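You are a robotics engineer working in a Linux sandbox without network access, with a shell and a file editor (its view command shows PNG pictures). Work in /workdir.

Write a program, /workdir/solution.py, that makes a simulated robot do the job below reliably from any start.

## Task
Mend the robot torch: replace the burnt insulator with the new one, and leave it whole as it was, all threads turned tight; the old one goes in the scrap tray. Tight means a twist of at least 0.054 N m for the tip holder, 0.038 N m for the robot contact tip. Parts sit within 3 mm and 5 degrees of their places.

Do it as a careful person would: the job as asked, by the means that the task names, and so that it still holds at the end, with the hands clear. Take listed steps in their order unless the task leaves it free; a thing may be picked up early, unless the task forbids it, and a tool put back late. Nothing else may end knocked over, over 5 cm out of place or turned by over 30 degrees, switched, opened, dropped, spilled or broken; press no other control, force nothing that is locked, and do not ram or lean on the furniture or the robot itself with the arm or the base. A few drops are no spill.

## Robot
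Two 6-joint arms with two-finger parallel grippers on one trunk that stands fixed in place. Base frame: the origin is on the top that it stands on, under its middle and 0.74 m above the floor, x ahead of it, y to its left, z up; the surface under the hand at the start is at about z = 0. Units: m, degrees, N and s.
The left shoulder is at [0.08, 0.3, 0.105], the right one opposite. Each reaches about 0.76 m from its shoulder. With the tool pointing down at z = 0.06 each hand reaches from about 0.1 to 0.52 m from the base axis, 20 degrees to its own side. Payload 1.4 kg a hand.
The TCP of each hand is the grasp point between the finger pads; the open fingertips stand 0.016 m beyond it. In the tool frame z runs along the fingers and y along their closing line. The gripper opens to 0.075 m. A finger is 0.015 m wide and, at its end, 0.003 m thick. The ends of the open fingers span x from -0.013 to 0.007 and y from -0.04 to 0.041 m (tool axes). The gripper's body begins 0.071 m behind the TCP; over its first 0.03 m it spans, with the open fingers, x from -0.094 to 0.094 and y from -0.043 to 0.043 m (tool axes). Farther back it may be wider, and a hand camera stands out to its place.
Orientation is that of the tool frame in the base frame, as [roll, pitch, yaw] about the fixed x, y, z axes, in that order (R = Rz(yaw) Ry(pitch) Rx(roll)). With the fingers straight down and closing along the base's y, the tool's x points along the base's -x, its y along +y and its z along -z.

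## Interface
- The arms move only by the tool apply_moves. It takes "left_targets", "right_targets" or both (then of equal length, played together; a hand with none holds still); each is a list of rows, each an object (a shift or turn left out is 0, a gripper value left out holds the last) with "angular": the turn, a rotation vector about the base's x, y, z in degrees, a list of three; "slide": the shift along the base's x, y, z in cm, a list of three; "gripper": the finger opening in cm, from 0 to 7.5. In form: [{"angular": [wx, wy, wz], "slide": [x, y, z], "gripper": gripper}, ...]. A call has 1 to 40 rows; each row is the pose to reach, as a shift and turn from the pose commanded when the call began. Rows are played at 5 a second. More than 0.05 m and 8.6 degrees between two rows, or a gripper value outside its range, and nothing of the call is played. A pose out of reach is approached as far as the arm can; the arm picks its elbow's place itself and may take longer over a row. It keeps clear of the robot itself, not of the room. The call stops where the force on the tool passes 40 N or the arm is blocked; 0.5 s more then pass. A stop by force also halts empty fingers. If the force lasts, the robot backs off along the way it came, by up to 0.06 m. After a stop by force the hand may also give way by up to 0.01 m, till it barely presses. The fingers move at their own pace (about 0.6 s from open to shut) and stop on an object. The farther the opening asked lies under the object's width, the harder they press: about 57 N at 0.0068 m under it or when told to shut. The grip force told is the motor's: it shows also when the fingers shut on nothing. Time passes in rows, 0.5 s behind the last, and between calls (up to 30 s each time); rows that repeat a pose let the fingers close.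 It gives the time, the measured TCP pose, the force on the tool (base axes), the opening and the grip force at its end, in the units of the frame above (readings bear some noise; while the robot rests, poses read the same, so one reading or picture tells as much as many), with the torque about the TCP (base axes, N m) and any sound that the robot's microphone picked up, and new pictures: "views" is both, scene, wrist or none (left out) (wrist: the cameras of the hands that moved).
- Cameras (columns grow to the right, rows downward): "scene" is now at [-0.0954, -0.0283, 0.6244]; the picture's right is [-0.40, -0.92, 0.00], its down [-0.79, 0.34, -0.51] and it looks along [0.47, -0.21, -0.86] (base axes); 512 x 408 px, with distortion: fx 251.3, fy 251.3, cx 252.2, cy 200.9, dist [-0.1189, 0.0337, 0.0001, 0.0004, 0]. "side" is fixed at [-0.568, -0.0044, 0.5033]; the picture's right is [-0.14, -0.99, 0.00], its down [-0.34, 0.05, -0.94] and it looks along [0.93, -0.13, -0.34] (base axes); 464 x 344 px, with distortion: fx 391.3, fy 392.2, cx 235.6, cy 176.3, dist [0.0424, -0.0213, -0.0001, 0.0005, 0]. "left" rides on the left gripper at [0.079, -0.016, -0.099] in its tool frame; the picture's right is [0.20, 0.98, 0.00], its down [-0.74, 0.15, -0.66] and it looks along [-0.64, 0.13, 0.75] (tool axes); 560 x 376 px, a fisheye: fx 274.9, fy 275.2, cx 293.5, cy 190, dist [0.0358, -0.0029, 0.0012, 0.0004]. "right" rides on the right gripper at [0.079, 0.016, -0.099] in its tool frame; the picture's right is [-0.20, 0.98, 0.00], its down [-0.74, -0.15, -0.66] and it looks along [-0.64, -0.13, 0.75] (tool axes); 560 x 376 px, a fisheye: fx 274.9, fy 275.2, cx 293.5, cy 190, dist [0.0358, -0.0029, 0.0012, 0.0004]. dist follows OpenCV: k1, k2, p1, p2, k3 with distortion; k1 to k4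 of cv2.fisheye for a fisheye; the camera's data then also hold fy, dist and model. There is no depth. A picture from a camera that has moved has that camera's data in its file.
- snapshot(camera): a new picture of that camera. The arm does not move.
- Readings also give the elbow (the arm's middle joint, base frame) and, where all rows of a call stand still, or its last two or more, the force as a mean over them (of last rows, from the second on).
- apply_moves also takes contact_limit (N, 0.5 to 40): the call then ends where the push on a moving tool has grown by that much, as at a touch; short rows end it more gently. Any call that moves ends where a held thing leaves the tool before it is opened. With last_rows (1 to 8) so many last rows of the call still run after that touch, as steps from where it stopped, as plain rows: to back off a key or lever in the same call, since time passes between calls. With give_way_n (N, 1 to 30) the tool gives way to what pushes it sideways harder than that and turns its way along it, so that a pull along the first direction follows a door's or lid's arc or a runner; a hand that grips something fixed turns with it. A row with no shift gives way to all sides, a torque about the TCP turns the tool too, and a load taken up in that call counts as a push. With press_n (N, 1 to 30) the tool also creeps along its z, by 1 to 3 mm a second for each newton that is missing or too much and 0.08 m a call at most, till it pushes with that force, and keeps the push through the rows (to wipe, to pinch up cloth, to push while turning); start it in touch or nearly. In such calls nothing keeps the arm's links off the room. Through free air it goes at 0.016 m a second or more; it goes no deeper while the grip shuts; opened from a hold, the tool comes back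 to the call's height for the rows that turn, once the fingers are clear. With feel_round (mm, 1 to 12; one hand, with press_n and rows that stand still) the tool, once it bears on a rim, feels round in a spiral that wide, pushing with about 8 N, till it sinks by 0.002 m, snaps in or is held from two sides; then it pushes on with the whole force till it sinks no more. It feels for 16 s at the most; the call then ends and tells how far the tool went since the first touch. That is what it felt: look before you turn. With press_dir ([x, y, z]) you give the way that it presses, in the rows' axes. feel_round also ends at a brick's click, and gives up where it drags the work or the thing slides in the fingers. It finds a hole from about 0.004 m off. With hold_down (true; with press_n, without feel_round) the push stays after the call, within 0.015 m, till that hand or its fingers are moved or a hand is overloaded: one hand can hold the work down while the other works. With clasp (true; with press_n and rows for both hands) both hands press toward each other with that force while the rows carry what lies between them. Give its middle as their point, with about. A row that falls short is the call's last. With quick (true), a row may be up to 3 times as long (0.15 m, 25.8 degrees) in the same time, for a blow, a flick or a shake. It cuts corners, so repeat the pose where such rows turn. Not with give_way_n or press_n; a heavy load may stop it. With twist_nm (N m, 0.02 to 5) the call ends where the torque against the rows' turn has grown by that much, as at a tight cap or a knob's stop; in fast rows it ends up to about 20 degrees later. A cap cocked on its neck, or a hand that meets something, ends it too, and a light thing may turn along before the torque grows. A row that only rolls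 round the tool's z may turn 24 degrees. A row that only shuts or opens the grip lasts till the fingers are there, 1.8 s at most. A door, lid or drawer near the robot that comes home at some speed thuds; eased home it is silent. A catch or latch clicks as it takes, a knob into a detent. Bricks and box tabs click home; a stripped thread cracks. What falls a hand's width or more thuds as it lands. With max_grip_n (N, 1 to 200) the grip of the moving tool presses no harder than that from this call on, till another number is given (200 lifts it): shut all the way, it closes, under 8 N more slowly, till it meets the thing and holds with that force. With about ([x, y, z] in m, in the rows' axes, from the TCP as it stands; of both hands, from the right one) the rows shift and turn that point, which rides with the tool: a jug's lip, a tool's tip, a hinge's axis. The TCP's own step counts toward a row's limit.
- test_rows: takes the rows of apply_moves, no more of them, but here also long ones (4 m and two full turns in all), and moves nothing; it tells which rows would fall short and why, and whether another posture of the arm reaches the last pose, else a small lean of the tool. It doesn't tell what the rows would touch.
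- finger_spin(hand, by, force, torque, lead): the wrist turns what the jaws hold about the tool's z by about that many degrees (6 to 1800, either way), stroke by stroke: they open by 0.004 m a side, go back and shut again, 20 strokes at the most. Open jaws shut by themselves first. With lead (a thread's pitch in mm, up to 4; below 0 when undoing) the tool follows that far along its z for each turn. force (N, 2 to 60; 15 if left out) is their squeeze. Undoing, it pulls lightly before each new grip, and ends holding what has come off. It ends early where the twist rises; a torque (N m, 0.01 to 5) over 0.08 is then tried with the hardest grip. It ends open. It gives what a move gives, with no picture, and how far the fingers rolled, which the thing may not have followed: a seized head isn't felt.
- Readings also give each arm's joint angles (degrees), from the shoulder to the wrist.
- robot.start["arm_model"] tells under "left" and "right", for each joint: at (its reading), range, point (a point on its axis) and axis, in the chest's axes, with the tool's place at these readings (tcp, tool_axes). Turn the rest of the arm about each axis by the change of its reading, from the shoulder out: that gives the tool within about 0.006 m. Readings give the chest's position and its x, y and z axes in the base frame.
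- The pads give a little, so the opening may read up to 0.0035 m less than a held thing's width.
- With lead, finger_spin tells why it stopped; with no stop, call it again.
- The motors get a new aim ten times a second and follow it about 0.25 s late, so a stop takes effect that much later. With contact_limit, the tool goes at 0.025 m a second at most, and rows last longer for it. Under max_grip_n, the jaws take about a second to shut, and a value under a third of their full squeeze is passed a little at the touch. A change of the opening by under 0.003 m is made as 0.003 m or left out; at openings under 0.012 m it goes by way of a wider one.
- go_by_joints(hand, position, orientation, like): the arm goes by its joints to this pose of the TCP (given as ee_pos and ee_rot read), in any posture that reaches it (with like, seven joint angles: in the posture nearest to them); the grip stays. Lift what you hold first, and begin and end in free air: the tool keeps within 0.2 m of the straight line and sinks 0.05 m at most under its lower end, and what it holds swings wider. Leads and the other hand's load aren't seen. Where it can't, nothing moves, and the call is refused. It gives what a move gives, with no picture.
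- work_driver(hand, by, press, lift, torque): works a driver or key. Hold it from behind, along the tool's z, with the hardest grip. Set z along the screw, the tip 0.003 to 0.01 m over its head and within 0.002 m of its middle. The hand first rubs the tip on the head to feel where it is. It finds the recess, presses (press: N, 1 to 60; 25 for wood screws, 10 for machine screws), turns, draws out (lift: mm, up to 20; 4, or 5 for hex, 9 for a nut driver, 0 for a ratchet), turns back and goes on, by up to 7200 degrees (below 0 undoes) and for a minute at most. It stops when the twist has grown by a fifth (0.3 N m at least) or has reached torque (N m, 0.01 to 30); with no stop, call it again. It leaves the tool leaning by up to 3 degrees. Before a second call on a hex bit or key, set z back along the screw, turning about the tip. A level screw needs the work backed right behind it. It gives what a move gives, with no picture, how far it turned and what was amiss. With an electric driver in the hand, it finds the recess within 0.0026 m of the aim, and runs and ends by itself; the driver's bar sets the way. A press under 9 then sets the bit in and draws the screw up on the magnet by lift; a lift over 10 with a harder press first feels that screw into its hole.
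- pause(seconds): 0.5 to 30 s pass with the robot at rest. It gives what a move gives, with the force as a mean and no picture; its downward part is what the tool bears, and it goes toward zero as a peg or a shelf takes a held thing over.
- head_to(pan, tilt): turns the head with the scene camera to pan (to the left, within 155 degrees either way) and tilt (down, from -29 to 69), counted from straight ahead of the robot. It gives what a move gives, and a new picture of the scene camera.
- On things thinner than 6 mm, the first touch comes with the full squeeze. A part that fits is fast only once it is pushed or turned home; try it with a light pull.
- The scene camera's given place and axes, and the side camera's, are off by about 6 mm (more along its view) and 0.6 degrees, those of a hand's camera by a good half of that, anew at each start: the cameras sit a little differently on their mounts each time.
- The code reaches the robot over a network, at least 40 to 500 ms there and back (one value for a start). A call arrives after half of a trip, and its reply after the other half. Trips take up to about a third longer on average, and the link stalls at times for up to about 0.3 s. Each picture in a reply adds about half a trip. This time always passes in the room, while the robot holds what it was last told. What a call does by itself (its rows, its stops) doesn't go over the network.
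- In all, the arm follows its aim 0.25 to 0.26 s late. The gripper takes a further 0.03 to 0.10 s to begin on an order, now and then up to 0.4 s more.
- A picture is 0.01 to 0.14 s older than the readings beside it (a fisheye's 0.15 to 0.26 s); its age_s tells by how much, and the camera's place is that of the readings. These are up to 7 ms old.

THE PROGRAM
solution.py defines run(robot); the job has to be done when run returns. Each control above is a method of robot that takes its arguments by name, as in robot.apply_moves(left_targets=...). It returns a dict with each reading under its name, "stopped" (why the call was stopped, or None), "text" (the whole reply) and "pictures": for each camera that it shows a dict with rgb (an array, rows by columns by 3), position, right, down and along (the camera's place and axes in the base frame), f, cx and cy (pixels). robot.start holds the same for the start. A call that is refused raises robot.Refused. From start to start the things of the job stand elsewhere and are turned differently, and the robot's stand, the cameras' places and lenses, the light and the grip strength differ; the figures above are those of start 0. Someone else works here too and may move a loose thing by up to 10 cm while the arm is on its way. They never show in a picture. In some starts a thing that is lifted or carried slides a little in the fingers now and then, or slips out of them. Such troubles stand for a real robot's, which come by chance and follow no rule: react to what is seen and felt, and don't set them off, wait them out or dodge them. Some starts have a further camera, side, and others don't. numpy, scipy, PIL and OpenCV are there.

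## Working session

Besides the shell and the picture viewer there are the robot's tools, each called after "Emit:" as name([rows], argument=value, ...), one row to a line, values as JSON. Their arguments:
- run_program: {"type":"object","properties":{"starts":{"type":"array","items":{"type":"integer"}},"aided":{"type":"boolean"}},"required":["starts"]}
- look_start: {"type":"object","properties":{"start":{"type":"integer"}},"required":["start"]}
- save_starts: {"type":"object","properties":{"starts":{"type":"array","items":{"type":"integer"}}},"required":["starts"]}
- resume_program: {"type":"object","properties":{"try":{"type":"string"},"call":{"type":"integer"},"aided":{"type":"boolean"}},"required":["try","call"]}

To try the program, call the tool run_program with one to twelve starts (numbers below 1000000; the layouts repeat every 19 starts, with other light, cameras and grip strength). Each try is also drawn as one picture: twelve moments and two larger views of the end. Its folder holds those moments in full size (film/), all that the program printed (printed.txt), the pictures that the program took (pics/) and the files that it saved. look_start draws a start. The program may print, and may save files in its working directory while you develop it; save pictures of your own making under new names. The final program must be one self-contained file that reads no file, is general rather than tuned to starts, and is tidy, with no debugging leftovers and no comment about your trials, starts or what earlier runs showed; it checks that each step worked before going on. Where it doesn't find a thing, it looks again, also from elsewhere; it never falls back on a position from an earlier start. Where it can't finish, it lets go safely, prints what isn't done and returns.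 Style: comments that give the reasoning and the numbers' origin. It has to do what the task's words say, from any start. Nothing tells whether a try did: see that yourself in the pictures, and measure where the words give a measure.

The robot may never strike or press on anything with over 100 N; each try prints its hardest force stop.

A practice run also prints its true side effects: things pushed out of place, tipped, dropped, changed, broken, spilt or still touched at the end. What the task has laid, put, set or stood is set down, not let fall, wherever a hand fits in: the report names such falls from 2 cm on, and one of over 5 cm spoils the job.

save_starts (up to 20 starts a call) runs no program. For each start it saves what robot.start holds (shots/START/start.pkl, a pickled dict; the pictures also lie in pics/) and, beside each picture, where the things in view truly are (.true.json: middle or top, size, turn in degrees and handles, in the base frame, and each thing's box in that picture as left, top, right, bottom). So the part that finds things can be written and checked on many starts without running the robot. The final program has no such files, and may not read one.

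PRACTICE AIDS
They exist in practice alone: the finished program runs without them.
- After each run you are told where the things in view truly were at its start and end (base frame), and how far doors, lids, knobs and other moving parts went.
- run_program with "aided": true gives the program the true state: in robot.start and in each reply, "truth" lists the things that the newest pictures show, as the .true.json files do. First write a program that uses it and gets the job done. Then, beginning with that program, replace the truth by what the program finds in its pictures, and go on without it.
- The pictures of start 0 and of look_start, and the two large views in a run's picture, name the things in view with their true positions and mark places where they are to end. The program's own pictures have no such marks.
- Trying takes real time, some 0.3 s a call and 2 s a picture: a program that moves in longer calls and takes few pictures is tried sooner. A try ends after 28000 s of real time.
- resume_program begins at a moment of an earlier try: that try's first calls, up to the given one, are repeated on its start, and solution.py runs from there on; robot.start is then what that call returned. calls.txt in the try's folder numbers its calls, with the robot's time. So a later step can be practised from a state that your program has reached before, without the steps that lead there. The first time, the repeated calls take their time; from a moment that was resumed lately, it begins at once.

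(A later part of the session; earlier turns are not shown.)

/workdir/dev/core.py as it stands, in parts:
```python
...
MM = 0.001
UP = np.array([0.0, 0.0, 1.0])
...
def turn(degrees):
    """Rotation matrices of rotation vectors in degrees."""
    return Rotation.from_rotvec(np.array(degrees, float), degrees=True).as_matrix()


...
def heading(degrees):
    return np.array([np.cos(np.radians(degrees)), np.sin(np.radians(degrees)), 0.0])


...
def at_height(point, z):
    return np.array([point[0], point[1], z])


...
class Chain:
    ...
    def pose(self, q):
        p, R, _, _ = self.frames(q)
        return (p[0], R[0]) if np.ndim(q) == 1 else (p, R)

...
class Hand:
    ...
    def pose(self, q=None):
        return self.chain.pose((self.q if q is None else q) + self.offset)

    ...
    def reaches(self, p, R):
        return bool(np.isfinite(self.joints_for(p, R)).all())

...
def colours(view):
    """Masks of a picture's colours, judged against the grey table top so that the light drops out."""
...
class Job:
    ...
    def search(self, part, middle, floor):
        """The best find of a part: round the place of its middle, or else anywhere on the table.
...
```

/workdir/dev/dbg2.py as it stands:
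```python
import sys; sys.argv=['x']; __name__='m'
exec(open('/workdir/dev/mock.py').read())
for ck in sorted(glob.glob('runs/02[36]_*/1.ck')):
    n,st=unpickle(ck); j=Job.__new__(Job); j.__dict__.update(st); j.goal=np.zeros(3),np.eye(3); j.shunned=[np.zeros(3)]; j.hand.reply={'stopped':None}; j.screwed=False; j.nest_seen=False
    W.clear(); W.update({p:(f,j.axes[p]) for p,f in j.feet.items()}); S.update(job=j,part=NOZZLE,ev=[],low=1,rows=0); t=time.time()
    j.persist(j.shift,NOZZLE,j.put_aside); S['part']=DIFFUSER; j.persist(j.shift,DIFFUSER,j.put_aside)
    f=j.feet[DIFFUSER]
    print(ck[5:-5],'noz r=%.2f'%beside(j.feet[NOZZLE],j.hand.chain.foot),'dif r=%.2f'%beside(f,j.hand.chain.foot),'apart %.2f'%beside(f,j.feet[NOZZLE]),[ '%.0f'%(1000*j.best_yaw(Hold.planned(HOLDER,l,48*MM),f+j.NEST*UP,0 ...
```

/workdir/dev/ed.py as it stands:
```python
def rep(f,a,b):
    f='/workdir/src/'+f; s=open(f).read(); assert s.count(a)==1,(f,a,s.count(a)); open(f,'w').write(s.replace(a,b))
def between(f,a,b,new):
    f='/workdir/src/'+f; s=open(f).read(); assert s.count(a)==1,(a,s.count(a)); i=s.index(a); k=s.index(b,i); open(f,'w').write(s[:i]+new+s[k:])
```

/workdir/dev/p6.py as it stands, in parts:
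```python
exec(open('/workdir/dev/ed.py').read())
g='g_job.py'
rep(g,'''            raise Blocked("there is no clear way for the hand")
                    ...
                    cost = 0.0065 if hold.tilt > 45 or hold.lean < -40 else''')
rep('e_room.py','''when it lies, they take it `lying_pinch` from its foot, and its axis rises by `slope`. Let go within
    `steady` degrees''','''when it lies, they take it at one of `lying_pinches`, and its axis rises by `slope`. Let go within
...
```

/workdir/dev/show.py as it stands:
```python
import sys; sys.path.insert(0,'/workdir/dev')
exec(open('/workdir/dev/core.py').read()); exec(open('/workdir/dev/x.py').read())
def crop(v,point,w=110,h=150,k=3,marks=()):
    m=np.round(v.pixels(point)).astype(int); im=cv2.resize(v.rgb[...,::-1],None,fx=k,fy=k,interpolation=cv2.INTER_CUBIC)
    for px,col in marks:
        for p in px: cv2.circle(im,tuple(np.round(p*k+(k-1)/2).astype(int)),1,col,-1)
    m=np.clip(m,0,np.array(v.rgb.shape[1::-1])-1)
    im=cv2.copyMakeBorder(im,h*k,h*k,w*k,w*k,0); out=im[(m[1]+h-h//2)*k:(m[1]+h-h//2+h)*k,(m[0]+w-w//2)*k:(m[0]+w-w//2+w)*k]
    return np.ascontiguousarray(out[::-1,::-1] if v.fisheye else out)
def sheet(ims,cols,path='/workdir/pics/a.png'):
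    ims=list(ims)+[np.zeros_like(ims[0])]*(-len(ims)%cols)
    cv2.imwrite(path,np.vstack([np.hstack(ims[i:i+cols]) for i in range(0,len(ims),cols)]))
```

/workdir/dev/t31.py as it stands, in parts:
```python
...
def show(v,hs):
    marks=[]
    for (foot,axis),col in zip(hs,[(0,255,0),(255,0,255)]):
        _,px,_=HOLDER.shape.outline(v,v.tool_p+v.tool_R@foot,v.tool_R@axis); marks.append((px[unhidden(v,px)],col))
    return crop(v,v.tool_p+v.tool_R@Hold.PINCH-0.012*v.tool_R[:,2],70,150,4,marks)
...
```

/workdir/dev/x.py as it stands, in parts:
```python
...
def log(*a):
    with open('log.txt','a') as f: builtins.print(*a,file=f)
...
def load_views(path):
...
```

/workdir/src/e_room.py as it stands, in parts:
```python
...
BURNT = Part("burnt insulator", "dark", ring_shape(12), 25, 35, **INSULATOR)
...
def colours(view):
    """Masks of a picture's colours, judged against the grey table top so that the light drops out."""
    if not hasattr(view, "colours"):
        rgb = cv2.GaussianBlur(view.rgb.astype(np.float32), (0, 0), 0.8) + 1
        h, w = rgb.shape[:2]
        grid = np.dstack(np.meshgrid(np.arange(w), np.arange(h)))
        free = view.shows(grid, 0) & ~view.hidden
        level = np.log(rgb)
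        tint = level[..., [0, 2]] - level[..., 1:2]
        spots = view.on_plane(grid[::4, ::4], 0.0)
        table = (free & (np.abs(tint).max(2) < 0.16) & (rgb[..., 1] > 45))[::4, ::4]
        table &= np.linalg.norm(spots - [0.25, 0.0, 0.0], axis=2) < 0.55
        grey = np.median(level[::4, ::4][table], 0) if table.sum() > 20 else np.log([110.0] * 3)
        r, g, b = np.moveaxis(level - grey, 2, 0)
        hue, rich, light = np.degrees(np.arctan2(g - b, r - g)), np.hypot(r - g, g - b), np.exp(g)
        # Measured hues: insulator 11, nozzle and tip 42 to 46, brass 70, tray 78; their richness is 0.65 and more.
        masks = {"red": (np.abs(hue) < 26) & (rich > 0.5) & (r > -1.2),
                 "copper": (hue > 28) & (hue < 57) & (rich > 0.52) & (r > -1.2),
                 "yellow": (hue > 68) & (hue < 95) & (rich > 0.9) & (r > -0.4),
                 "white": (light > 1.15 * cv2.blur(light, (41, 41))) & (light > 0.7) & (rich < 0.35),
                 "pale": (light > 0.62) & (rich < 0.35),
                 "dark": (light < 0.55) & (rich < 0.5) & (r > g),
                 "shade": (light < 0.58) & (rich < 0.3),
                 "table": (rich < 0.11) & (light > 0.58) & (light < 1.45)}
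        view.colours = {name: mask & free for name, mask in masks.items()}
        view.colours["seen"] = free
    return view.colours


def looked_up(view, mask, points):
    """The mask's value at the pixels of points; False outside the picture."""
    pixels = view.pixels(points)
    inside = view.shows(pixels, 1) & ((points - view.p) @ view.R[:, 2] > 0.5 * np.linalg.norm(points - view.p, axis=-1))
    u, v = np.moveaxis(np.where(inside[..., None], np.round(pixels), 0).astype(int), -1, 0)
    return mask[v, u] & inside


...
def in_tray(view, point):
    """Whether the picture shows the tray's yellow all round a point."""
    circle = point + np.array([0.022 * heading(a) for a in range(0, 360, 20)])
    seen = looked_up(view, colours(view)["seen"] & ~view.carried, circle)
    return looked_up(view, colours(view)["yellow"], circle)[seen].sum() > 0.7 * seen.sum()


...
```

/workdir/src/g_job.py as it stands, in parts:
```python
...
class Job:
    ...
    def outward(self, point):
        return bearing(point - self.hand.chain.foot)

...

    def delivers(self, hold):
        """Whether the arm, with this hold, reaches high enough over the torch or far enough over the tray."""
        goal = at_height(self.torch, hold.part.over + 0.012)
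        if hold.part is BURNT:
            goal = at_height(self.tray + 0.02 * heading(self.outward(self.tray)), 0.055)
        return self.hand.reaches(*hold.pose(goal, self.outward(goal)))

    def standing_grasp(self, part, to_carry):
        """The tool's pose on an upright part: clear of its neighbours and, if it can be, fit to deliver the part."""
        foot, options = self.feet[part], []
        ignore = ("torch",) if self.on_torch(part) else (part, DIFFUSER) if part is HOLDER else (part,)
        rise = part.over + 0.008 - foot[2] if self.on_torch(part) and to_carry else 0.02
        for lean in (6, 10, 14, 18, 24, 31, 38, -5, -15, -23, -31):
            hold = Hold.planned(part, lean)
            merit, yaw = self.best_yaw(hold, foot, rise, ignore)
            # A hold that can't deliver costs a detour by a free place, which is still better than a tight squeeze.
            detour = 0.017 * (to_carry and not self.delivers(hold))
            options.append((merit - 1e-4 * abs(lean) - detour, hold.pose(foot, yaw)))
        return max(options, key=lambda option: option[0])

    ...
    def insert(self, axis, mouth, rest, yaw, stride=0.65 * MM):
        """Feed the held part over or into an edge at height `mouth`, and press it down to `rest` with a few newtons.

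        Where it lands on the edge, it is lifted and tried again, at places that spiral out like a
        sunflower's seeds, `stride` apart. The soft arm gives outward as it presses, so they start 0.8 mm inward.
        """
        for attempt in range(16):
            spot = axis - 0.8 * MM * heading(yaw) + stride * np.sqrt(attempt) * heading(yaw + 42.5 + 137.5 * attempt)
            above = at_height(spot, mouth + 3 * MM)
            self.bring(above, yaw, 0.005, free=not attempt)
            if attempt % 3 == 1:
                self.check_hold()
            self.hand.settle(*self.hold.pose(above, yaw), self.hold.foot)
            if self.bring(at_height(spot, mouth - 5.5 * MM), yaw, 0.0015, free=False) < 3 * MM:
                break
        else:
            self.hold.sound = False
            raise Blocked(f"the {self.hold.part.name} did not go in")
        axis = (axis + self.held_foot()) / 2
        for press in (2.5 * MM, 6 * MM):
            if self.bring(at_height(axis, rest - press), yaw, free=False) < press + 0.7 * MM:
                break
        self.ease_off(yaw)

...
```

Emit:
run_program(starts=[19002,19708,20416,21120,21826,22531,23236,23921,24625,25330,26043,26750])

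```text
start 19002: the program ran to its end; ended at 685 s after 298 calls; force stops 0; side effects: none; picture: runs/028_start19002/film.png
truly, at the start (base frame, m): new insulator middle [0.194, -0.192, 0.006], turned 143.0 degrees; robot contact tip middle [0.299, -0.182, 0.123], turned -45.0 degrees; long gas nozzle middle [0.299, -0.182, 0.095], turned -45.0 degrees; scrap top [0.46, -0.398, 0.004], turned -47.0 degrees; scrap tray middle [0.46, -0.398, 0.013], turned -47.0 degrees; leaflet middle [0.554, -0.094, 0.133], turned -55.0 degrees; magnifying glass middle [0.204, 0.43, 0.009], turned -20.0 degrees; parts block middle [0.192, -0.055, 0.009], turned -22.0 degrees
truly, at the end (base frame, m): new insulator middle [0.299, -0.182, 0.076], turned 53.0 degrees; robot contact tip middle [0.299, -0.182, 0.123], turned 102.0 degrees; long gas nozzle middle [0.299, -0.182, 0.095], turned -46.0 degrees; burnt insulator middle [0.462, -0.395, 0.01], turned -42.0 degrees; scrap top [0.46, -0.398, 0.004], turned -47.0 degrees; parts block middle [0.192, -0.055, 0.009], turned -22.0 degrees; leaflet middle [0.554, -0.094, 0.133], turned -55.0 degrees; magnifying glass middle [0.204, 0.43, 0.009], turned -20.0 degrees; scrap tray middle [0.46, -0.398, 0.013], turned -47.0 degrees
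The torch is mended.

start 19708: the program ran to its end; ended at 694 s after 333 calls; force stops 0; side effects: none; picture: runs/028_start19708/film.png
truly, at the start (base frame, m): new insulator middle [0.293, 0.084, 0.006], turned -115.0 degrees; robot contact tip middle [0.313, 0.196, 0.123], turned -135.0 degrees; long gas nozzle middle [0.313, 0.196, 0.095], turned -135.0 degrees; scrap top [0.206, 0.021, 0.004], turned -126.0 degrees; parts block middle [0.515, 0.363, 0.009], turned -168.0 degrees; leaflet middle [0.569, 0.032, 0.133], turned -146.0 degrees; scrap tray middle [0.206, 0.021, 0.013], turned -126.0 degrees
truly, at the end (base frame, m): new insulator middle [0.314, 0.196, 0.076], turned -156.0 degrees; robot contact tip middle [0.313, 0.196, 0.123], turned 45.0 degrees; long gas nozzle middle [0.313, 0.196, 0.095], turned -129.0 degrees; burnt insulator middle [0.206, 0.021, 0.01], turned -140.0 degrees; scrap top [0.206, 0.021, 0.004], turned -126.0 degrees; scrap tray middle [0.206, 0.021, 0.013], turned -126.0 degrees; leaflet middle [0.569, 0.032, 0.133], turned -146.0 degrees; parts block middle [0.515, 0.363, 0.009], turned -168.0 degrees
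Trying again: the nozzle has slid in the fingers.
Trying again: the nozzle has slid in the fingers.
Trying again: the nozzle has slid in the fingers.
Trying again: the nozzle needs a better hold.
The torch is mended.

start 20416: the program ran to its end; ended at 704 s after 320 calls; force stops 0; side effects: none; picture: runs/028_start20416/film.png
truly, at the start (base frame, m): new insulator middle [0.267, -0.253, 0.006], turned -152.0 degrees; robot contact tip middle [0.334, -0.217, 0.123], turned -45.0 degrees; long gas nozzle middle [0.334, -0.217, 0.095], turned -45.0 degrees; scrap top [0.54, -0.396, 0.004], turned -30.0 degrees; magnifying glass middle [0.239, 0.395, 0.009], turned -20.0 degrees; scrap tray middle [0.54, -0.396, 0.013], turned -30.0 degrees; leaflet middle [0.621, -0.15, 0.133], turned -33.0 degrees; parts block middle [0.143, -0.082, 0.009], turned -32.0 degrees
truly, at the end (base frame, m): new insulator middle [0.335, -0.217, 0.076], turned 166.0 degrees; robot contact tip middle [0.334, -0.217, 0.123], turned 130.0 degrees; long gas nozzle middle [0.334, -0.217, 0.095], turned -45.0 degrees; burnt insulator middle [0.54, -0.39, 0.01], turned -44.0 degrees; scrap top [0.54, -0.396, 0.004], turned -30.0 degrees; magnifying glass middle [0.239, 0.395, 0.009], turned -20.0 degrees; parts block middle [0.143, -0.082, 0.009], turned -32.0 degrees; leaflet middle [0.621, -0.15, 0.133], turned -33.0 degrees; scrap tray middle [0.54, -0.396, 0.013], turned -30.0 degrees
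Trying again: the tip holder needs a better hold.
Trying again: the tip holder needs a better hold.
The torch is mended.

start 21120: the program ran to its end; ended at 641 s after 295 calls; force stops 0; side effects: none; picture: runs/028_start21120/film.png
truly, at the start (base frame, m): new insulator middle [0.226, -0.145, 0.006], turned -50.0 degrees; robot contact tip middle [0.299, -0.182, 0.123], turned -45.0 degrees; long gas nozzle middle [0.299, -0.182, 0.095], turned -45.0 degrees; scrap top [0.424, -0.428, 0.004], turned -16.0 degrees; scrap tray middle [0.424, -0.428, 0.013], turned -16.0 degrees; magnifying glass middle [0.204, 0.43, 0.009], turned -20.0 degrees; parts block middle [0.197, -0.04, 0.009], turned -61.0 degrees; leaflet middle [0.533, 0.031, 0.133], turned -38.0 degrees
truly, at the end (base frame, m): new insulator middle [0.299, -0.182, 0.076], turned -108.0 degrees; robot contact tip middle [0.299, -0.182, 0.123], turned 134.0 degrees; long gas nozzle middle [0.299, -0.182, 0.095], turned -46.0 degrees; burnt insulator middle [0.413, -0.426, 0.01], turned -94.0 degrees; scrap top [0.424, -0.428, 0.004], turned -16.0 degrees; magnifying glass middle [0.204, 0.43, 0.009], turned -20.0 degrees; parts block middle [0.197, -0.04, 0.009], turned -61.0 degrees; leaflet middle [0.533, 0.031, 0.133], turned -38.0 degrees; scrap tray middle [0.424, -0.428, 0.013], turned -16.0 degrees
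Trying again: the tray has been moved.
Trying again: the burnt insulator has slid in the fingers.
Trying again: the new insulator has been moved.
The torch is mended.

start 21826: the program ran to its end; ended at 628 s after 277 calls; force stops 0; side effects: none; picture: runs/028_start21826/film.png
truly, at the start (base frame, m): new insulator middle [0.238, 0.192, 0.006], turned -78.0 degrees; long gas nozzle middle [0.384, 0.267, 0.095], turned -135.0 degrees; scrap top [0.218, 0.327, 0.004], turned -28.0 degrees; scrap tray middle [0.218, 0.327, 0.013], turned -28.0 degrees; leaflet middle [0.595, -0.025, 0.133], turned -130.0 degrees
truly, at the end (base frame, m): new insulator middle [0.385, 0.267, 0.076], turned 46.0 degrees; robot contact tip middle [0.384, 0.267, 0.123], turned 42.0 degrees; long gas nozzle middle [0.384, 0.266, 0.095], turned -137.0 degrees; burnt insulator middle [0.235, 0.317, 0.01], turned -154.0 degrees; scrap top [0.218, 0.327, 0.004], turned -28.0 degrees; scrap tray middle [0.218, 0.327, 0.013], turned -28.0 degrees; parts block middle [0.621, 0.304, 0.009], turned -174.0 degrees; leaflet middle [0.595, -0.025, 0.133], turned -130.0 degrees
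The torch is mended.

start 22531: the program ran to its end; ended at 641 s after 289 calls; force stops 0; side effects: none; picture: runs/028_start22531/film.png
truly, at the start (base frame, m): new insulator middle [0.452, 0.442, 0.006], turned 53.0 degrees; robot contact tip middle [0.384, 0.267, 0.123], turned -135.0 degrees; long gas nozzle middle [0.384, 0.267, 0.095], turned -135.0 degrees; scrap top [0.135, 0.113, 0.004], turned -167.0 degrees; leaflet middle [0.669, 0.098, 0.133], turned -133.0 degrees; scrap tray middle [0.135, 0.113, 0.013], turned -167.0 degrees; parts block middle [0.578, 0.379, 0.009], turned -109.0 degrees
truly, at the end (base frame, m): new insulator middle [0.384, 0.267, 0.076], turned 28.0 degrees; robot contact tip middle [0.384, 0.267, 0.123], turned 40.0 degrees; long gas nozzle middle [0.384, 0.266, 0.096], turned -137.0 degrees; burnt insulator middle [0.131, 0.117, 0.01], turned 158.0 degrees; scrap top [0.135, 0.113, 0.004], turned -167.0 degrees; parts block middle [0.578, 0.379, 0.009], turned -109.0 degrees; leaflet middle [0.669, 0.098, 0.133], turned -133.0 degrees; scrap tray middle [0.135, 0.113, 0.013], turned -167.0 degrees
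The torch is mended.

start 23236: the program ran to its end; ended at 651 s after 283 calls; force stops 0; side effects: none; picture: runs/028_start23236/film.png
truly, at the start (base frame, m): new insulator middle [0.432, -0.158, 0.006], turned 14.0 degrees; robot contact tip middle [0.334, -0.217, 0.123], turned -45.0 degrees; long gas nozzle middle [0.334, -0.217, 0.095], turned -45.0 degrees; scrap top [0.504, -0.285, 0.004], turned -75.0 degrees; magnifying glass middle [0.239, 0.395, 0.009], turned -20.0 degrees; scrap tray middle [0.504, -0.285, 0.013], turned -75.0 degrees; parts block middle [0.161, -0.128, 0.009], turned -56.0 degrees; leaflet middle [0.708, -0.041, 0.133], turned -44.0 degrees
truly, at the end (base frame, m): new insulator middle [0.334, -0.217, 0.076], turned 55.0 degrees; robot contact tip middle [0.334, -0.217, 0.123], turned 123.0 degrees; long gas nozzle middle [0.334, -0.217, 0.095], turned -45.0 degrees; burnt insulator middle [0.508, -0.285, 0.01], turned -64.0 degrees; scrap top [0.504, -0.285, 0.004], turned -75.0 degrees; magnifying glass middle [0.239, 0.395, 0.009], turned -20.0 degrees; scrap tray middle [0.504, -0.285, 0.013], turned -75.0 degrees; parts block middle [0.161, -0.128, 0.009], turned -56.0 degrees; leaflet middle [0.708, -0.041, 0.133], turned -44.0 degrees
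The torch is mended.

start 23921: the program ran to its end; ended at 652 s after 279 calls; force stops 0; side effects: none; picture: runs/028_start23921/film.png
truly, at the start (base frame, m): new insulator middle [0.179, -0.199, 0.006], turned -111.0 degrees; robot contact tip middle [0.299, -0.182, 0.123], turned -45.0 degrees; long gas nozzle middle [0.299, -0.182, 0.095], turned -45.0 degrees; scrap top [0.372, -0.351, 0.004], turned -22.0 degrees; scrap tray middle [0.372, -0.351, 0.013], turned -22.0 degrees; magnifying glass middle [0.204, 0.43, 0.009], turned -20.0 degrees; parts block middle [0.179, 0.026, 0.009], turned -72.0 degrees; leaflet middle [0.558, -0.009, 0.133], turned -56.0 degrees
truly, at the end (base frame, m): new insulator middle [0.299, -0.181, 0.076], turned 173.0 degrees; robot contact tip middle [0.299, -0.182, 0.123], turned 136.0 degrees; long gas nozzle middle [0.299, -0.182, 0.095], turned -45.0 degrees; burnt insulator middle [0.371, -0.35, 0.01], turned -67.0 degrees; scrap top [0.372, -0.351, 0.004], turned -22.0 degrees; magnifying glass middle [0.204, 0.43, 0.009], turned -20.0 degrees; scrap tray middle [0.372, -0.351, 0.013], turned -22.0 degrees; parts block middle [0.179, 0.026, 0.009], turned -72.0 degrees; leaflet middle [0.558, -0.009, 0.133], turned -56.0 degrees
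The torch is mended.

start 24625: the program ran to its end; ended at 667 s after 287 calls; force stops 0; side effects: none; picture: runs/028_start24625/film.png
truly, at the start (base frame, m): new insulator middle [0.298, 0.248, 0.006], turned 111.0 degrees; long gas nozzle middle [0.384, 0.267, 0.095], turned -135.0 degrees; scrap top [0.215, 0.157, 0.004], turned -137.0 degrees; scrap tray middle [0.215, 0.157, 0.013], turned -137.0 degrees; leaflet middle [0.654, 0.124, 0.133], turned -155.0 degrees
truly, at the end (base frame, m): new insulator middle [0.383, 0.267, 0.076], turned 11.0 degrees; robot contact tip middle [0.384, 0.267, 0.123], turned 44.0 degrees; long gas nozzle middle [0.384, 0.266, 0.095], turned -136.0 degrees; burnt insulator middle [0.217, 0.155, 0.01], turned -172.0 degrees; scrap top [0.215, 0.157, 0.004], turned -137.0 degrees; scrap tray middle [0.215, 0.157, 0.013], turned -137.0 degrees; parts block middle [0.585, 0.391, 0.009], turned -101.0 degrees; leaflet middle [0.654, 0.124, 0.133], turned -155.0 degrees
The torch is mended.

start 25330: the program ran to its end; ended at 779 s after 370 calls; force stops 0; side effects: none; picture: runs/028_start25330/film.png
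truly, at the start (base frame, m): new insulator middle [0.404, 0.118, 0.006], turned 137.0 degrees; robot contact tip middle [0.384, 0.267, 0.123], turned -135.0 degrees; long gas nozzle middle [0.384, 0.267, 0.095], turned -135.0 degrees; scrap top [0.286, -0.013, 0.004], turned -157.0 degrees; scrap tray middle [0.286, -0.013, 0.013], turned -157.0 degrees; parts block middle [0.503, 0.417, 0.009], turned -152.0 degrees; leaflet middle [0.637, 0.081, 0.133], turned -140.0 degrees
truly, at the end (base frame, m): new insulator middle [0.384, 0.266, 0.076], turned 113.0 degrees; robot contact tip middle [0.384, 0.267, 0.123], turned 43.0 degrees; long gas nozzle middle [0.384, 0.267, 0.095], turned -140.0 degrees; burnt insulator middle [0.286, -0.017, 0.01], turned 162.0 degrees; scrap top [0.286, -0.013, 0.004], turned -157.0 degrees; scrap tray middle [0.286, -0.013, 0.013], turned -157.0 degrees; parts block middle [0.503, 0.417, 0.009], turned -152.0 degrees; leaflet middle [0.637, 0.081, 0.133], turned -140.0 degrees
The torch is mended.

start 26043: the program ran to its end; ended at 711 s after 293 calls; force stops 0; side effects: none; picture: runs/028_start26043/film.png
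truly, at the start (base frame, m): new insulator middle [0.057, -0.077, 0.006], turned 28.0 degrees; long gas nozzle middle [0.228, -0.111, 0.095], turned -45.0 degrees; scrap top [0.352, -0.304, 0.004], turned -77.0 degrees; scrap tray middle [0.352, -0.304, 0.013], turned -77.0 degrees; magnifying glass middle [0.133, 0.501, 0.009], turned -20.0 degrees; leaflet middle [0.477, 0.03, 0.133], turned -64.0 degrees; parts block middle [0.165, 0.014, 0.009], turned -24.0 degrees
truly, at the end (base frame, m): new insulator middle [0.229, -0.111, 0.076], turned -59.0 degrees; robot contact tip middle [0.228, -0.111, 0.123], turned 128.0 degrees; long gas nozzle middle [0.228, -0.111, 0.095], turned -45.0 degrees; burnt insulator middle [0.348, -0.297, 0.01], turned -87.0 degrees; scrap top [0.352, -0.304, 0.004], turned -77.0 degrees; parts block middle [0.165, 0.014, 0.009], turned -24.0 degrees; magnifying glass middle [0.133, 0.501, 0.009], turned -20.0 degrees; scrap tray middle [0.352, -0.304, 0.013], turned -77.0 degrees; leaflet middle [0.477, 0.03, 0.133], turned -64.0 degrees
Trying again: the tip holder has slid in the fingers.
Trying again: the tip holder has slid in the fingers.
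The torch is mended.

start 26750: the program ran to its end; ended at 703 s after 279 calls; force stops 0; side effects: none; picture: runs/028_start26750/film.png
truly, at the start (base frame, m): new insulator middle [0.321, -0.26, 0.006], turned 57.0 degrees; robot contact tip middle [0.334, -0.217, 0.123], turned -45.0 degrees; long gas nozzle middle [0.334, -0.217, 0.095], turned -45.0 degrees; scrap top [0.536, -0.404, 0.004], turned -67.0 degrees; magnifying glass middle [0.239, 0.395, 0.009], turned -20.0 degrees; scrap tray middle [0.536, -0.404, 0.013], turned -67.0 degrees; parts block middle [0.293, -0.079, 0.009], turned -15.0 degrees; leaflet middle [0.574, -0.08, 0.133], turned -50.0 degrees
truly, at the end (base frame, m): new insulator middle [0.335, -0.217, 0.076], turned 35.0 degrees; robot contact tip middle [0.334, -0.217, 0.123], turned 135.0 degrees; long gas nozzle middle [0.334, -0.217, 0.095], turned -45.0 degrees; burnt insulator middle [0.539, -0.401, 0.01], turned -43.0 degrees; scrap top [0.536, -0.404, 0.004], turned -67.0 degrees; magnifying glass middle [0.239, 0.395, 0.009], turned -20.0 degrees; parts block middle [0.293, -0.079, 0.009], turned -15.0 degrees; leaflet middle [0.574, -0.08, 0.133], turned -50.0 degrees; scrap tray middle [0.536, -0.404, 0.013], turned -67.0 degrees
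The torch is mended.
```

```bash
cd /workdir && for d in runs/028_*; do echo "$d: $(grep -E 'seat ' $d/log.txt | sed -E 's/.*seat ([a-z]{3})[a-z ]* dz=([-0-9.]+) share ([0-9.]+).*/\1 \2/' | tr '\n' ' ') | $(grep twist $d/log.txt | sed -E 's/.*twist (True|False) lags \[.* ([0-9.]+) *\]/\1 \2/' | tr '\n' ' ') | pecks $(grep pecks $d/log.txt | sed -E 's/.*pecks ([0-9]+).*/\1/' | tr '\n' ' ')"; done; sed -n '/^6 screw/,/^7/p' runs/028_start20416/log.txt | cut -c1-170; sed -n '/^4 put/,/^6/p' runs/028_start21120/log.txt | cut -c1-170;  sed -n '/^9 push/,$p' runs/028_start22531/log.txt | cut -c1-170
```

```text
runs/028_start19002: new -2.9 tip 3.7 tip 1.0 dif -0.2 noz -0.8  | True 0.3 True 0.1  | pecks 1 5 1 1 1 
runs/028_start19708: new -2.4 tip 1.4 tip 0.0 dif -0.2 noz -0.7  | True 0.4 True 0.1  | pecks 1 7 1 1 1 
runs/028_start20416: new 1.0 tip 3.2 tip -0.2 dif 0.5 noz 0.9  | True 0.3 True 0.1  | pecks 1 1 1 1 1 1 1 
runs/028_start21120: new -0.4 tip 1.6 tip -0.1 dif 0.1 noz 0.3  | True 0.6 True 0.1  | pecks 1 1 1 1 1 
runs/028_start21826: new -1.8 tip 3.8 tip 0.3 dif -0.1 noz 0.8  | True 0.2 True 0.1  | pecks 1 1 1 1 1 
runs/028_start22531: new -2.5 tip 1.6 tip -0.2 dif 0.5 noz 0.2  | True 0.2 True 0.1  | pecks 1 2 1 1 1 
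runs/028_start23236: new -1.5 tip 2.3 tip 0.2 dif 0.2 noz -0.0  | True 0.2 True 0.1  | pecks 1 1 1 1 1 
runs/028_start23921: new -2.5 tip 1.9 tip 0.3 dif 0.3 noz -0.5  | True 0.3 True 0.1  | pecks 1 1 1 1 1 
runs/028_start24625: new -3.1 tip 3.4 tip -0.7 dif 1.3 noz 0.2  | True 0.4 True 0.1  | pecks 1 1 1 1 1 
runs/028_start25330: new -3.7 tip 3.2 tip 0.1 dif -0.6 noz 0.3  | True 0.5 True 0.2  | pecks 1 15 1 1 1 
runs/028_start26043: new 1.2 tip 1.5 tip -0.2 dif 0.5 noz -0.8  | True 0.3 True 0.2  | pecks 1 1 1 1 1 
runs/028_start26750: new 1.9 tip 3.4 tip -0.6 dif -0.4 noz -0.6  | True 0.3 True 0.1  | pecks 1 1 1 1 1 
6 screw in the tip holder (call 149, real 468s)
  [153|338s] inspect tip holder at [ 377.99 -354.97   61.92] -> foot [ 378.21 -354.82    8.92] axis [-0.  0.  1.] share 0.82
  [157|346s] grip tip holder w=11.5 lean -5.0 tilt 0 yaw -0 at [ 378.11 -353.63    8.78]
  [159|349s] hold tip holder d=[-0.49 -0.08  0.24] a=[-0.35  0.14] s=0.77
  [161|351s] hold tip holder d=[-0.31 -0.16 -0.01] a=[-0.13  0.  ] s=0.73
  [169|364s] let go at [ 378.89 -355.4     8.96] r=0.31
  [169|364s] pecks 1: (-0.6 0.3 0.2) dz=0.1
>>> Trying again: the tip holder needs a better hold.
  [175|375s] inspect tip holder at [ 378.69 -355.45   61.84] -> foot [ 379.7  -355.96    8.84] axis [-0.  0.  1.] share 0.77
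  [182|387s] grip tip holder w=11.5 lean -5.1 tilt 0 yaw -0 at [ 379.22 -355.49    8.81]
  [184|389s] hold tip holder d=[-0.3  -0.17  0.08] a=[-0.45  0.28] s=0.72
  [186|392s] hold tip holder d=[-0.27 -0.15 -0.27] a=[-0.34 -0.21] s=0.74
  [196|407s] let go at [ 379.44 -355.73    8.86] r=0.31
  [196|407s] pecks 1: (-0.4 -0.1 0.4) dz=0.1
>>> Trying again: the tip holder needs a better hold.
  [202|418s] inspect tip holder at [ 379.46 -355.95   61.79] -> foot [ 379.57 -356.62    8.79] axis [-0. -0.  1.] share 0.86
  [206|426s] grip tip holder w=11.5 lean -5.0 tilt 0 yaw -0 at [ 379.62 -355.1     8.57]
  [208|429s] hold tip holder d=[-0.25 -0.17  0.28] a=[-0.51  0.53] s=0.70 | wide d=[-0.31 -0.07 -0.75] a=[-0.23 -1.15] s=0.72
  [210|434s] hold tip holder d=[-0.31 -0.23  0.26] a=[-0.3   0.27] s=0.75
  [217|444s] let go at [ 354.53 -214.77   76.72] r=0.29
  [217|444s] pecks 1: (-0.7 -0.4 0.4) dz=-0.3
  [219|446s] seat tip holder dz=3.2 share 0.74
    ![244] t=560.8 ['e grew by the amount asked; the commanded pose is now the measured one']
  [253|576s] twist True lags [0.7 0.4 1.5 1.8 1.7 2.2 3.1 0.3]
  [256|580s] seat tip holder dz=-0.2 share 0.74
7 tighten the contact tip (call 256, real 844s)
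4 put the burnt insulator in the tray (call 115, real 371s)
  [118|257s] grip burnt insulator w=18.7 lean 5.9 tilt 0 yaw -0 at [ 297.81 -177.37   70.  ]
  [121|261s] hold burnt insulator d=[-0.22  0.15  0.04] a=[-0.52 -0.97] s=0.59 | wide d=[-0.37  0.15  0.2 ] a=[-0.65 -1.12] s=0.62
  [125|270s] hold burnt insulator d=[-0.12  0.04 -0.42] a=[ 0.41 -0.53] s=0.00 | wide d=[-0.36  0.09  1.31] a=[-0.08 -3.22] s=0.00
>>> Trying again: the tray has been moved.
  [129|280s] hold burnt insulator d=[ 0.17 -0.02 -0.36] a=[0.15 0.8 ] s=0.37 | wide d=[-1.14 -0.22  4.88] a=[-0.05 -4.43] s=0.79 CHANGED
>>> Trying again: the burnt insulator has slid in the fingers.
  [133|289s] hold burnt insulator d=[-0.5  -0.13  0.89] a=[0.25 0.35] s=0.65 | wide d=[-0.75 -0.17  1.23] a=[0.19 0.24] s=0.70
  [135|293s] hold burnt insulator d=[-0.52 -0.17  0.77] a=[-0.22  1.04] s=0.72 | wide d=[-0.62 -0.21  0.79] a=[-0.18 -0.22] s=0.72
  [137|296s] let go at [ 414.33 -423.38    4.  ] r=0.38
5 fit the new insulator (call 139, real 444s)
  [143|308s] inspect new insulator at [ 223.53 -142.18    6.  ] -> foot [ 224.46 -141.08    0.  ] axis [-0. -0.  1.] share 0.89
>>> Trying again: the new insulator has been moved.
  [149|326s] inspect new insulator at [ 224.46 -141.08    6.  ] -> foot [ 145.41 -110.64    0.  ] axis [ 0. -0.  1.] share 0.83
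  [153|332s] grip new insulator w=18.7 lean 6.1 tilt 0 yaw 15 at [ 144.82 -110.51   -0.07]
  [155|335s] hold new insulator d=[-0.53 -0.07  0.51] a=[-0.51 -1.55] s=0.71 | wide d=[-2.2  -0.41  2.21] a=[-0.66 -5.45] s=0.84
  [157|340s] hold new insulator d=[-0.14 -0.02  0.22] a=[-0.57 -1.52] s=0.79
  [162|347s] let go at [ 297.77 -177.37   69.55] r=0.27
  [162|347s] pecks 1: (0.0 0.4 -1.2) dz=-0.5
  [164|349s] seat new insulator dz=-0.4 share 0.77
6 screw in the tip holder (call 164, real 509s)
9 push on the nozzle (call 253, real 819s)
  [257|583s] inspect nozzle at [254.88 259.52  44.  ] -> foot [254.41 259.64   0.  ] axis [ 0. -0.  1.] share 0.92
  [262|592s] grip nozzle w=26.2 lean 10.0 tilt 0 yaw 45 at [255.05 259.41   0.75]
  [264|594s] hold nozzle d=[ 0.67  0.03 -1.02] a=[-0.11 -1.27] s=0.84
  [266|599s] hold nozzle d=[ 0.42  0.09 -1.04] a=[ 0.01 -0.81] s=0.88
  [275|616s] let go at [390.63 272.63  53.77] r=0.31
  [275|616s] pecks 1: (-0.7 -0.1 0.7) dz=5.8
  [280|626s] grip nozzle w=25.8 lean -4.6 tilt 0 yaw -0 at [390.12 272.32  53.77]
    ![283] t=632.1 ['heard: snap']
  [285|634s] let go at [392.64 271.85  45.61] r=0.31
  [287|637s] seat nozzle dz=0.2 share 0.86
>>> The torch is mended.
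end real 912s cpu 15s mem 254MB
```

```bash
cd /workdir && cat > dev/v1.py <<'EOF'
exec(open('/workdir/dev/show.py').read())
vs={v.n:v for v in load_views('runs/028_start21120/all.views')}; ims=[]
for n in (123,125,129,133):
    if n not in vs: print([k for k in vs if 118<k<140]); continue
    v=vs[n]; m=colours(v); im=v.rgb[...,::-1].copy(); o=np.zeros_like(im)+60
    o[m['table']]=(150,150,150); o[m['yellow']]=(0,255,255); o[m['dark']]=(0,0,255); o[~m['seen']]=0
    ims.append(np.vstack([im[::-1,::-1],o[::-1,::-1]]))
sheet([cv2.resize(i,None,fx=.8,fy=.8) for i in ims],4)
EOF
python3 dev/v1.py; grep -h -B2 -E "pecks ([2-9]|1[0-9])" runs/028_*/log.txt | cut -c1-400 | grep -v "let go"
```

```text
  [167|366s] hold new insulator d=[-0.93  0.1  -1.15] a=[-0.8  -1.48] s=0.75
  [172|374s] pecks 5: (-0.7 -0.1 5.3) (-0.1 -0.2 5.3) (0.3 -1.0 5.2) (-0.8 1.6 5.2) (-3.1 -0.3 -0.3) dz=-0.5
--
  [166|329s] hold new insulator d=[-0.78 -0.12  0.71] a=[ 0.23 -1.66] s=0.91
  [178|346s] pecks 7: (1.7 0.3 5.8) (0.0 0.1 5.7) (2.0 -0.4 5.8) (0.4 0.7 5.7) (0.0 -1.0 5.8) (2.1 1.5 5.8) (-2.1 0.6 1.1) dz=-0.1
--
  [157|336s] hold new insulator d=[-0.57  0.05  0.08] a=[ 0.24 -0.51] s=0.86
  [164|346s] pecks 2: (0.2 0.0 5.0) (-2.2 -0.3 -0.6) dz=-0.9
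--
  [220|438s] hold new insulator d=[-0.87 -0.21 -0.64] a=[ 0.35 -0.14] s=0.70 | wide d=[-2.6   0.25  1.15] a=[-0.21 -4.86] s=0.80
  [234|458s] pecks 15: (-0.3 -0.2 5.0) (-1.5 -0.4 4.9) (0.5 0.3 5.0) (-0.3 0.4 5.0) (-1.7 -0.7 5.0) (1.5 0.8 5.0) (-1.8 1.1 5.1) (-0.1 -0.9 5.1) (0.7 2.6 5.1) (-1.7 -0.5 5.2) (2.9 -0.7 5.4) (-0.8 2.3 5.0) (-1.8 -1.4 4.9) (1.2 1.1 5.1) (-3.5 0.6 -0.0) dz=-0.6
```

View /workdir/pics/a.png

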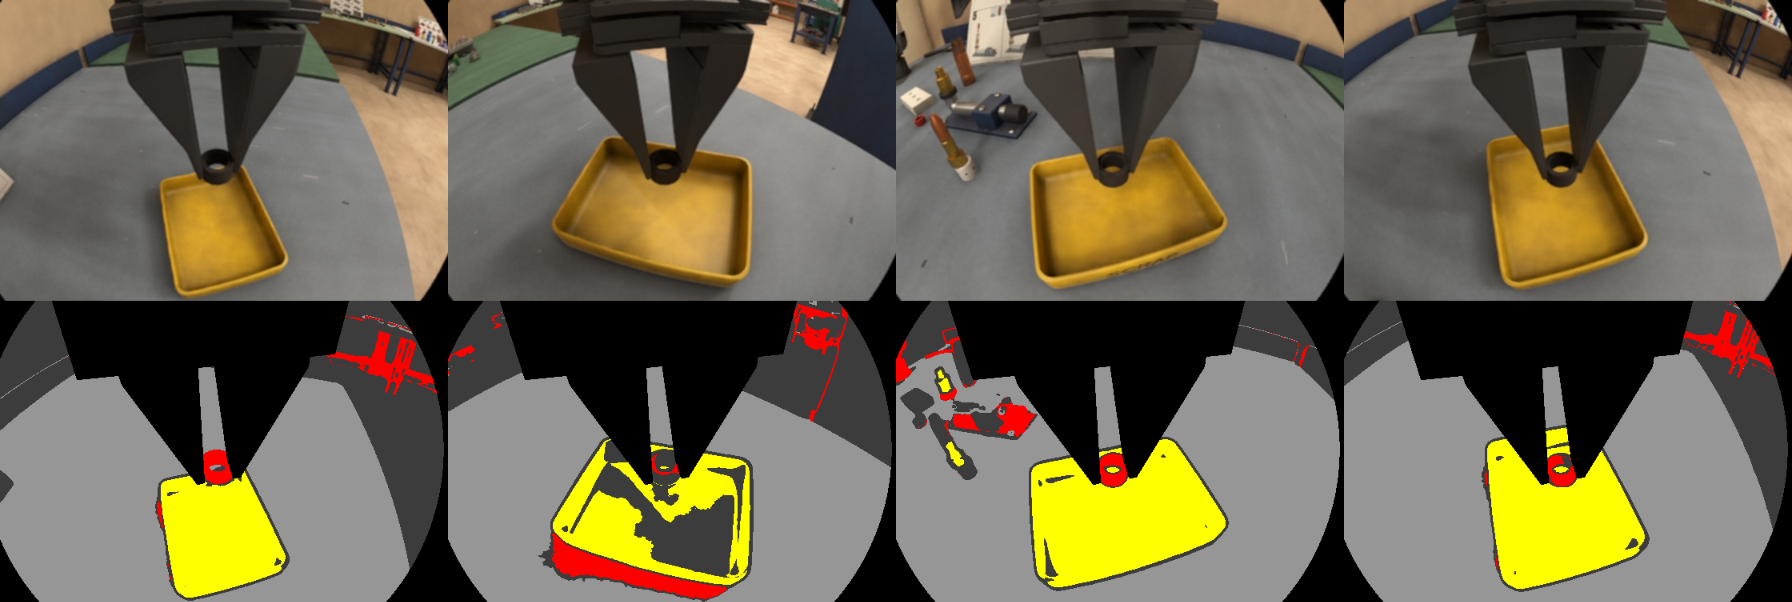

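```bash
cd /workdir && cat > dev/pk.py <<'EOF'
import re,glob,sys,numpy as np,collections
np.set_printoptions(precision=2,suppress=True,linewidth=200)
D=collections.defaultdict(list)
for f in sorted(glob.glob(sys.argv[1]+'/log.txt')):
    st=None; hold=None; grip=None
    for l in open(f):
        if re.match(r'\d ',l): st=int(l[0])
        if ' hold ' in l: hold=l
        if ' grip ' in l: grip=l
        if 'pecks' in l:
            P=np.array(re.findall(r'\(([-\d.]+) ([-\d.]+) ([-\d.]+)\)',l),float)
            if not len(P) or P[-1,2]>3: continue
            d=np.array(re.search(r'd=\[([^\]]*)\]',hold)[1].split(),float); a=np.array(re.search(r'a=\[([^\]]*)\]',hold)[1].split(),float)
            lean=float(re.search(r'lean ([-\d.]+)',grip)[1])
            if abs(lean)>40: continue
            D[st].append([len(P),*P[-1,:2],*P[0,:2],d[0],d[2],a[1],lean,'left' if 0 else 0])
for st in sorted(D):
    A=np.array(D[st]); print(st,len(A),'pecks',collections.Counter(A[:,0].astype(int).tolist()),'\n   final mean',A[:,1:3].mean(0),'sd',A[:,1:3].std(0),'| multi final',A[A[:,0]>1,1:3].mean(0) if (A[:,0]>1).any() else '', 'corr x with dx,dz,a,lean',np.array([np.corrcoef(A[:,1],A[:,k])[0,1] for k in (5,6,7,8)]))
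    if st==5: print(A[A[:,0]>1][:,:9])
EOF
python3 dev/pk.py 'runs/02[3-8]_*'
```

```text
3 44 pecks Counter({1: 44}) 
   final mean [-0.74  0.08] sd [0.96 0.55] | multi final  corr x with dx,dz,a,lean [-0.01 -0.03 -0.    0.14]
5 45 pecks Counter({1: 27, 2: 8, 7: 3, 10: 2, 15: 2, 3: 2, 5: 1}) 
   final mean [-1.18  0.09] sd [1.14 0.37] | multi final [-1.98  0.09] corr x with dx,dz,a,lean [0.3  0.3  0.31 0.67]
[[ 10.    -2.5   -0.2   -0.3   -0.1   -0.71  -0.2   -1.64  -5.1 ]
 [  2.    -0.3    0.2   -1.9    0.3   -0.73   0.54  -0.66   5.8 ]
 [  7.    -2.7    0.8   -0.3   -0.3   -0.    -0.81  -4.07 -15.1 ]
 [  2.    -1.1   -0.2    0.3   -0.1   -0.28   0.17  -2.58  -4.7 ]
 [ 15.    -3.5    0.3    0.6   -0.1   -0.75  -0.85   0.11  -5.1 ]
 [  3.     0.5   -0.3   -1.5    0.1    0.48  -1.4   -2.9   -5.  ]
 [  2.    -1.6   -0.2    0.5    0.1   -0.34  -0.44  -2.38  -5.1 ]
 [  2.    -2.1    0.2    0.2   -1.1   -0.65   0.28  -2.33  -4.9 ]
 [  7.    -3.     0.6    1.3    0.3   -0.92  -0.24  -1.6   -5.  ]
 [  2.    -1.1   -0.     0.5   -0.    -0.55   1.05  -1.44  -4.9 ]
 [ 10.    -3.    -0.3    0.5   -0.3   -1.06   0.    -1.88  -5.  ]
 [  2.    -2.3    0.4   -0.4    0.1   -0.71  -0.67  -2.14  -5.1 ]
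 [  2.    -1.7   -0.1    0.6    0.5   -0.34  -0.43  -2.27  -5.  ]
 [  3.    -0.4   -0.2   -0.6    0.2    0.63   1.44  -2.4   -5.1 ]
 [  5.    -3.1   -0.3   -0.7   -0.1   -0.93  -1.15  -1.48  -5.2 ]
 [  7.    -2.1    0.6    1.7    0.3   -0.78   0.71  -1.66  -5.  ]
 [  2.    -2.2   -0.3    0.2    0.    -0.57   0.08  -0.51  -4.9 ]
 [ 15.    -3.5    0.6   -0.3   -0.2   -0.87  -0.64  -0.14  -4.9 ]]
6 46 pecks Counter({1: 43, 2: 2, 3: 1}) 
   final mean [-0.48 -0.05] sd [0.86 0.44] | multi final [-0.87 -0.23] corr x with dx,dz,a,lean [-0.03  0.5   0.27  0.72]
8 41 pecks Counter({1: 41}) 
   final mean [-0.59 -0.08] sd [0.52 0.4 ] | multi final  corr x with dx,dz,a,lean [ 0.51 -0.19  0.34  0.45]
9 39 pecks Counter({1: 37, 2: 2}) 
   final mean [-0.7   0.01] sd [0.57 0.31] | multi final [-1.1   0.15] corr x with dx,dz,a,lean [-0.04 -0.06 -0.09  0.47]
```

```bash
cd /workdir && cat >> dev/pk.py <<'EOF'
for st in (3,5,6,8,9):
    A=np.array(D[st]); print(st,' ; '.join(f"lean {l:.0f}: n={m.sum()} x={A[m,1].mean():.1f}±{A[m,1].std():.1f} pecks {A[m,0].mean():.1f}" for l in (-15,-5,6,10,14,18,24,31) for m in [np.abs(A[:,8]-l)<1.5] if m.any()))
EOF
python3 dev/pk.py 'runs/02[3-8]_*' | tail -5
```

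```text
3 lean -5: n=27 x=-0.8±1.0 pecks 1.0 ; lean 6: n=16 x=-0.6±0.9 pecks 1.0 ; lean 14: n=1 x=-0.2±0.0 pecks 1.0
5 lean -15: n=2 x=-2.1±0.6 pecks 4.0 ; lean -5: n=28 x=-1.7±0.9 pecks 3.6 ; lean 6: n=5 x=-0.2±0.1 pecks 1.2 ; lean 24: n=2 x=-0.1±0.2 pecks 1.0 ; lean 31: n=4 x=-0.0±0.6 pecks 1.0
6 lean -5: n=26 x=-1.1±0.6 pecks 1.1 ; lean 6: n=17 x=0.2±0.5 pecks 1.1 ; lean 10: n=2 x=0.3±0.2 pecks 1.0 ; lean 24: n=1 x=0.6±0.0 pecks 1.0
8 lean 6: n=37 x=-0.7±0.5 pecks 1.0 ; lean 10: n=1 x=0.5±0.0 pecks 1.0 ; lean 18: n=1 x=-0.2±0.0 pecks 1.0 ; lean 31: n=1 x=0.1±0.0 pecks 1.0
9 lean 6: n=2 x=-0.6±0.0 pecks 1.5 ; lean 10: n=20 x=-0.9±0.3 pecks 1.0 ; lean 14: n=14 x=-0.6±0.7 pecks 1.1 ; lean 18: n=1 x=-0.4±0.0 pecks 1.0 ; lean 24: n=1 x=-0.5±0.0 pecks 1.0
```

```bash
cd /workdir && cat > dev/p7.py <<'EOF'
exec(open('/workdir/dev/ed.py').read())
g='g_job.py'
between(g,'        Where it lands on the edge, it is lifted','            above = at_height(spot, mouth','''        Where it lands on the edge, it is lifted and tried again, at places that spiral out like a
        sunflower's seeds, `stride` apart. The soft arm errs most along its own direction, and mostly
        outward: by 0.4 mm as it presses, and by 1.6 mm when the hand leans back.
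        """
        first = axis - (0.4 if self.hold.lean > 0 else 1.6) * MM * heading(yaw)
        for attempt in range(18):
            spot = first + turn(UP * yaw) @ (stride * np.sqrt(attempt) * heading(42.5 + 137.5 * attempt) * [1.25, 0.8, 0])
''')
between(g,'    def delivers(','        if hold.part is BURNT','''    def delivers(self, hold, spare=0.0):
        """Whether the arm, with this hold, reaches high enough over the torch or far enough over the tray."""
        goal = at_height(self.torch, hold.part.over + 0.012)
''')
rep(g,'return self.hand.reaches(*hold.pose(goal, self.outward(goal)))','return self.hand.reaches(*hold.pose(goal + spare * UP, self.outward(goal)))')
rep(g,'''            detour = 0.017 * (to_carry and not self.delivers(hold))
            options.append((merit - 1e-4 * abs(lean) - detour, hold.pose(foot, yaw)))
''','''            # Leaning back, the hand places a part less well.
            cost = 0.017 * (not self.delivers(hold, 4 * MM)) + 0.001 * (lean < 0)
            options.append((merit - 1e-4 * abs(lean) - cost * to_carry, hold.pose(foot, yaw)))
''')
rep('e_room.py','''                 "white":''','''                 "washed yellow": (hue > 60) & (hue < 100) & (rich > 0.4) & (r > -0.4),  # with a sheen on it
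                 "white":''')
rep('e_room.py','looked_up(view, colours(view)["yellow"], circle)','looked_up(view, colours(view)["washed yellow"], circle)')
EOF
python3 dev/p7.py && python3 dev/build.py dev/x.py dev/drop.py && cat > dev/v1.py <<'EOF'
exec(open('/workdir/dev/show.py').read())
v={v.n:v for v in load_views('runs/028_start21120/all.views')}[125]; print(in_tray(v,np.array([0.414,-0.423,0.004])))
EOF
python3 dev/v1.py; python3 dev/dbg2.py | head -3; sed -n '/^5 fit/,/^6/p' runs/028_start19708/log.txt | cut -c1-150 | head; grep -n "def free_spot" -A34 src/g_job.py | tail -22
```

```text
True
023_start0 noz r=0.40 dif r=0.33 apart 0.15 ['20', '19', '1'] 0.6s
023_start10 noz r=0.29 dif r=0.31 apart 0.28 ['20', '20', '18'] 0.5s
023_start12 noz r=0.18 dif r=0.40 apart 0.23 ['20', '19', '18'] 0.6s
5 fit the new insulator (call 128, real 400s)
  [132|280s] inspect new insulator at [288.26  80.93   6.  ] -> foot [285.65  78.26   0.  ] axis [-0.  0.  1.] share 0.84
  [137|289s] grip new insulator w=18.7 lean -5.0 tilt 0 yaw 60 at [285.46  78.46   0.01]
  [139|291s] hold new insulator d=[-0.77 -0.07  0.68] a=[-0.16 -1.88] s=0.87
  [141|296s] hold new insulator d=[-0.87 -0.1   0.81] a=[ 0.04 -1.63] s=0.89
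  [150|307s] hold new insulator d=[-0.74 -0.12  0.66] a=[ 0.02 -2.01] s=0.89
  [166|329s] hold new insulator d=[-0.78 -0.12  0.71] a=[ 0.23 -1.66] s=0.91
  [178|346s] let go at [306.3  191.21  69.93] r=0.28
  [178|346s] pecks 7: (1.7 0.3 5.8) (0.0 0.1 5.7) (2.0 -0.4 5.8) (0.4 0.7 5.7) (0.0 -1.0 5.8) (2.1 1.5 5.8) (-2.1 0.6 1.1) dz=-0.1
  [180|349s] seat new insulator dz=-2.4 share 0.68
512-        tried, best = [np.zeros(3)], (0.002, None)
513-        for k in np.argsort(-merit):
514-            if bare[k] > 0.03 and beside(grid[k], tried) > 0.02:
515-                tried.append(grid[k])
516-                room, yaw = self.best_yaw(hold, grid[k] + hold.lift, 0.04, ())
517-                if hold.part is DIFFUSER:
518-                    # The holder is to be stood in it; if possible, also one that had to be picked up from the table.
519-                    plain, leant = (self.best_yaw(holding, grid[k] + self.NEST * UP, 0.035, ())[0]
520-                                    for holding in (Hold.planned(HOLDER, 6), Hold.planned(HOLDER, 58, 48 * MM)))
521-                    room = min(room, plain, max(leant + 0.003, 0.006))
522-                if hold.tilt > 45 and room > best[0]:
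523-                    lie = hold.part.lying(grid[k], hold.pose(grid[k], yaw)[1] @ hold.axis)
524-                    if self.lying_grasp(hold.part, *lie)[0] < 0.5 * MM:
525-                        room = min(room, 0.0021)
526-                best = max(best, (room, (grid[k], yaw)), key=lambda option: option[0])
527-                if room > 0.008:
528-                    break
529-        if best[1] is None:
530-            raise Trouble(f"there is no free place for the {hold.part.name}")
531-        return best[1]
532-
533-    def park(self):
```

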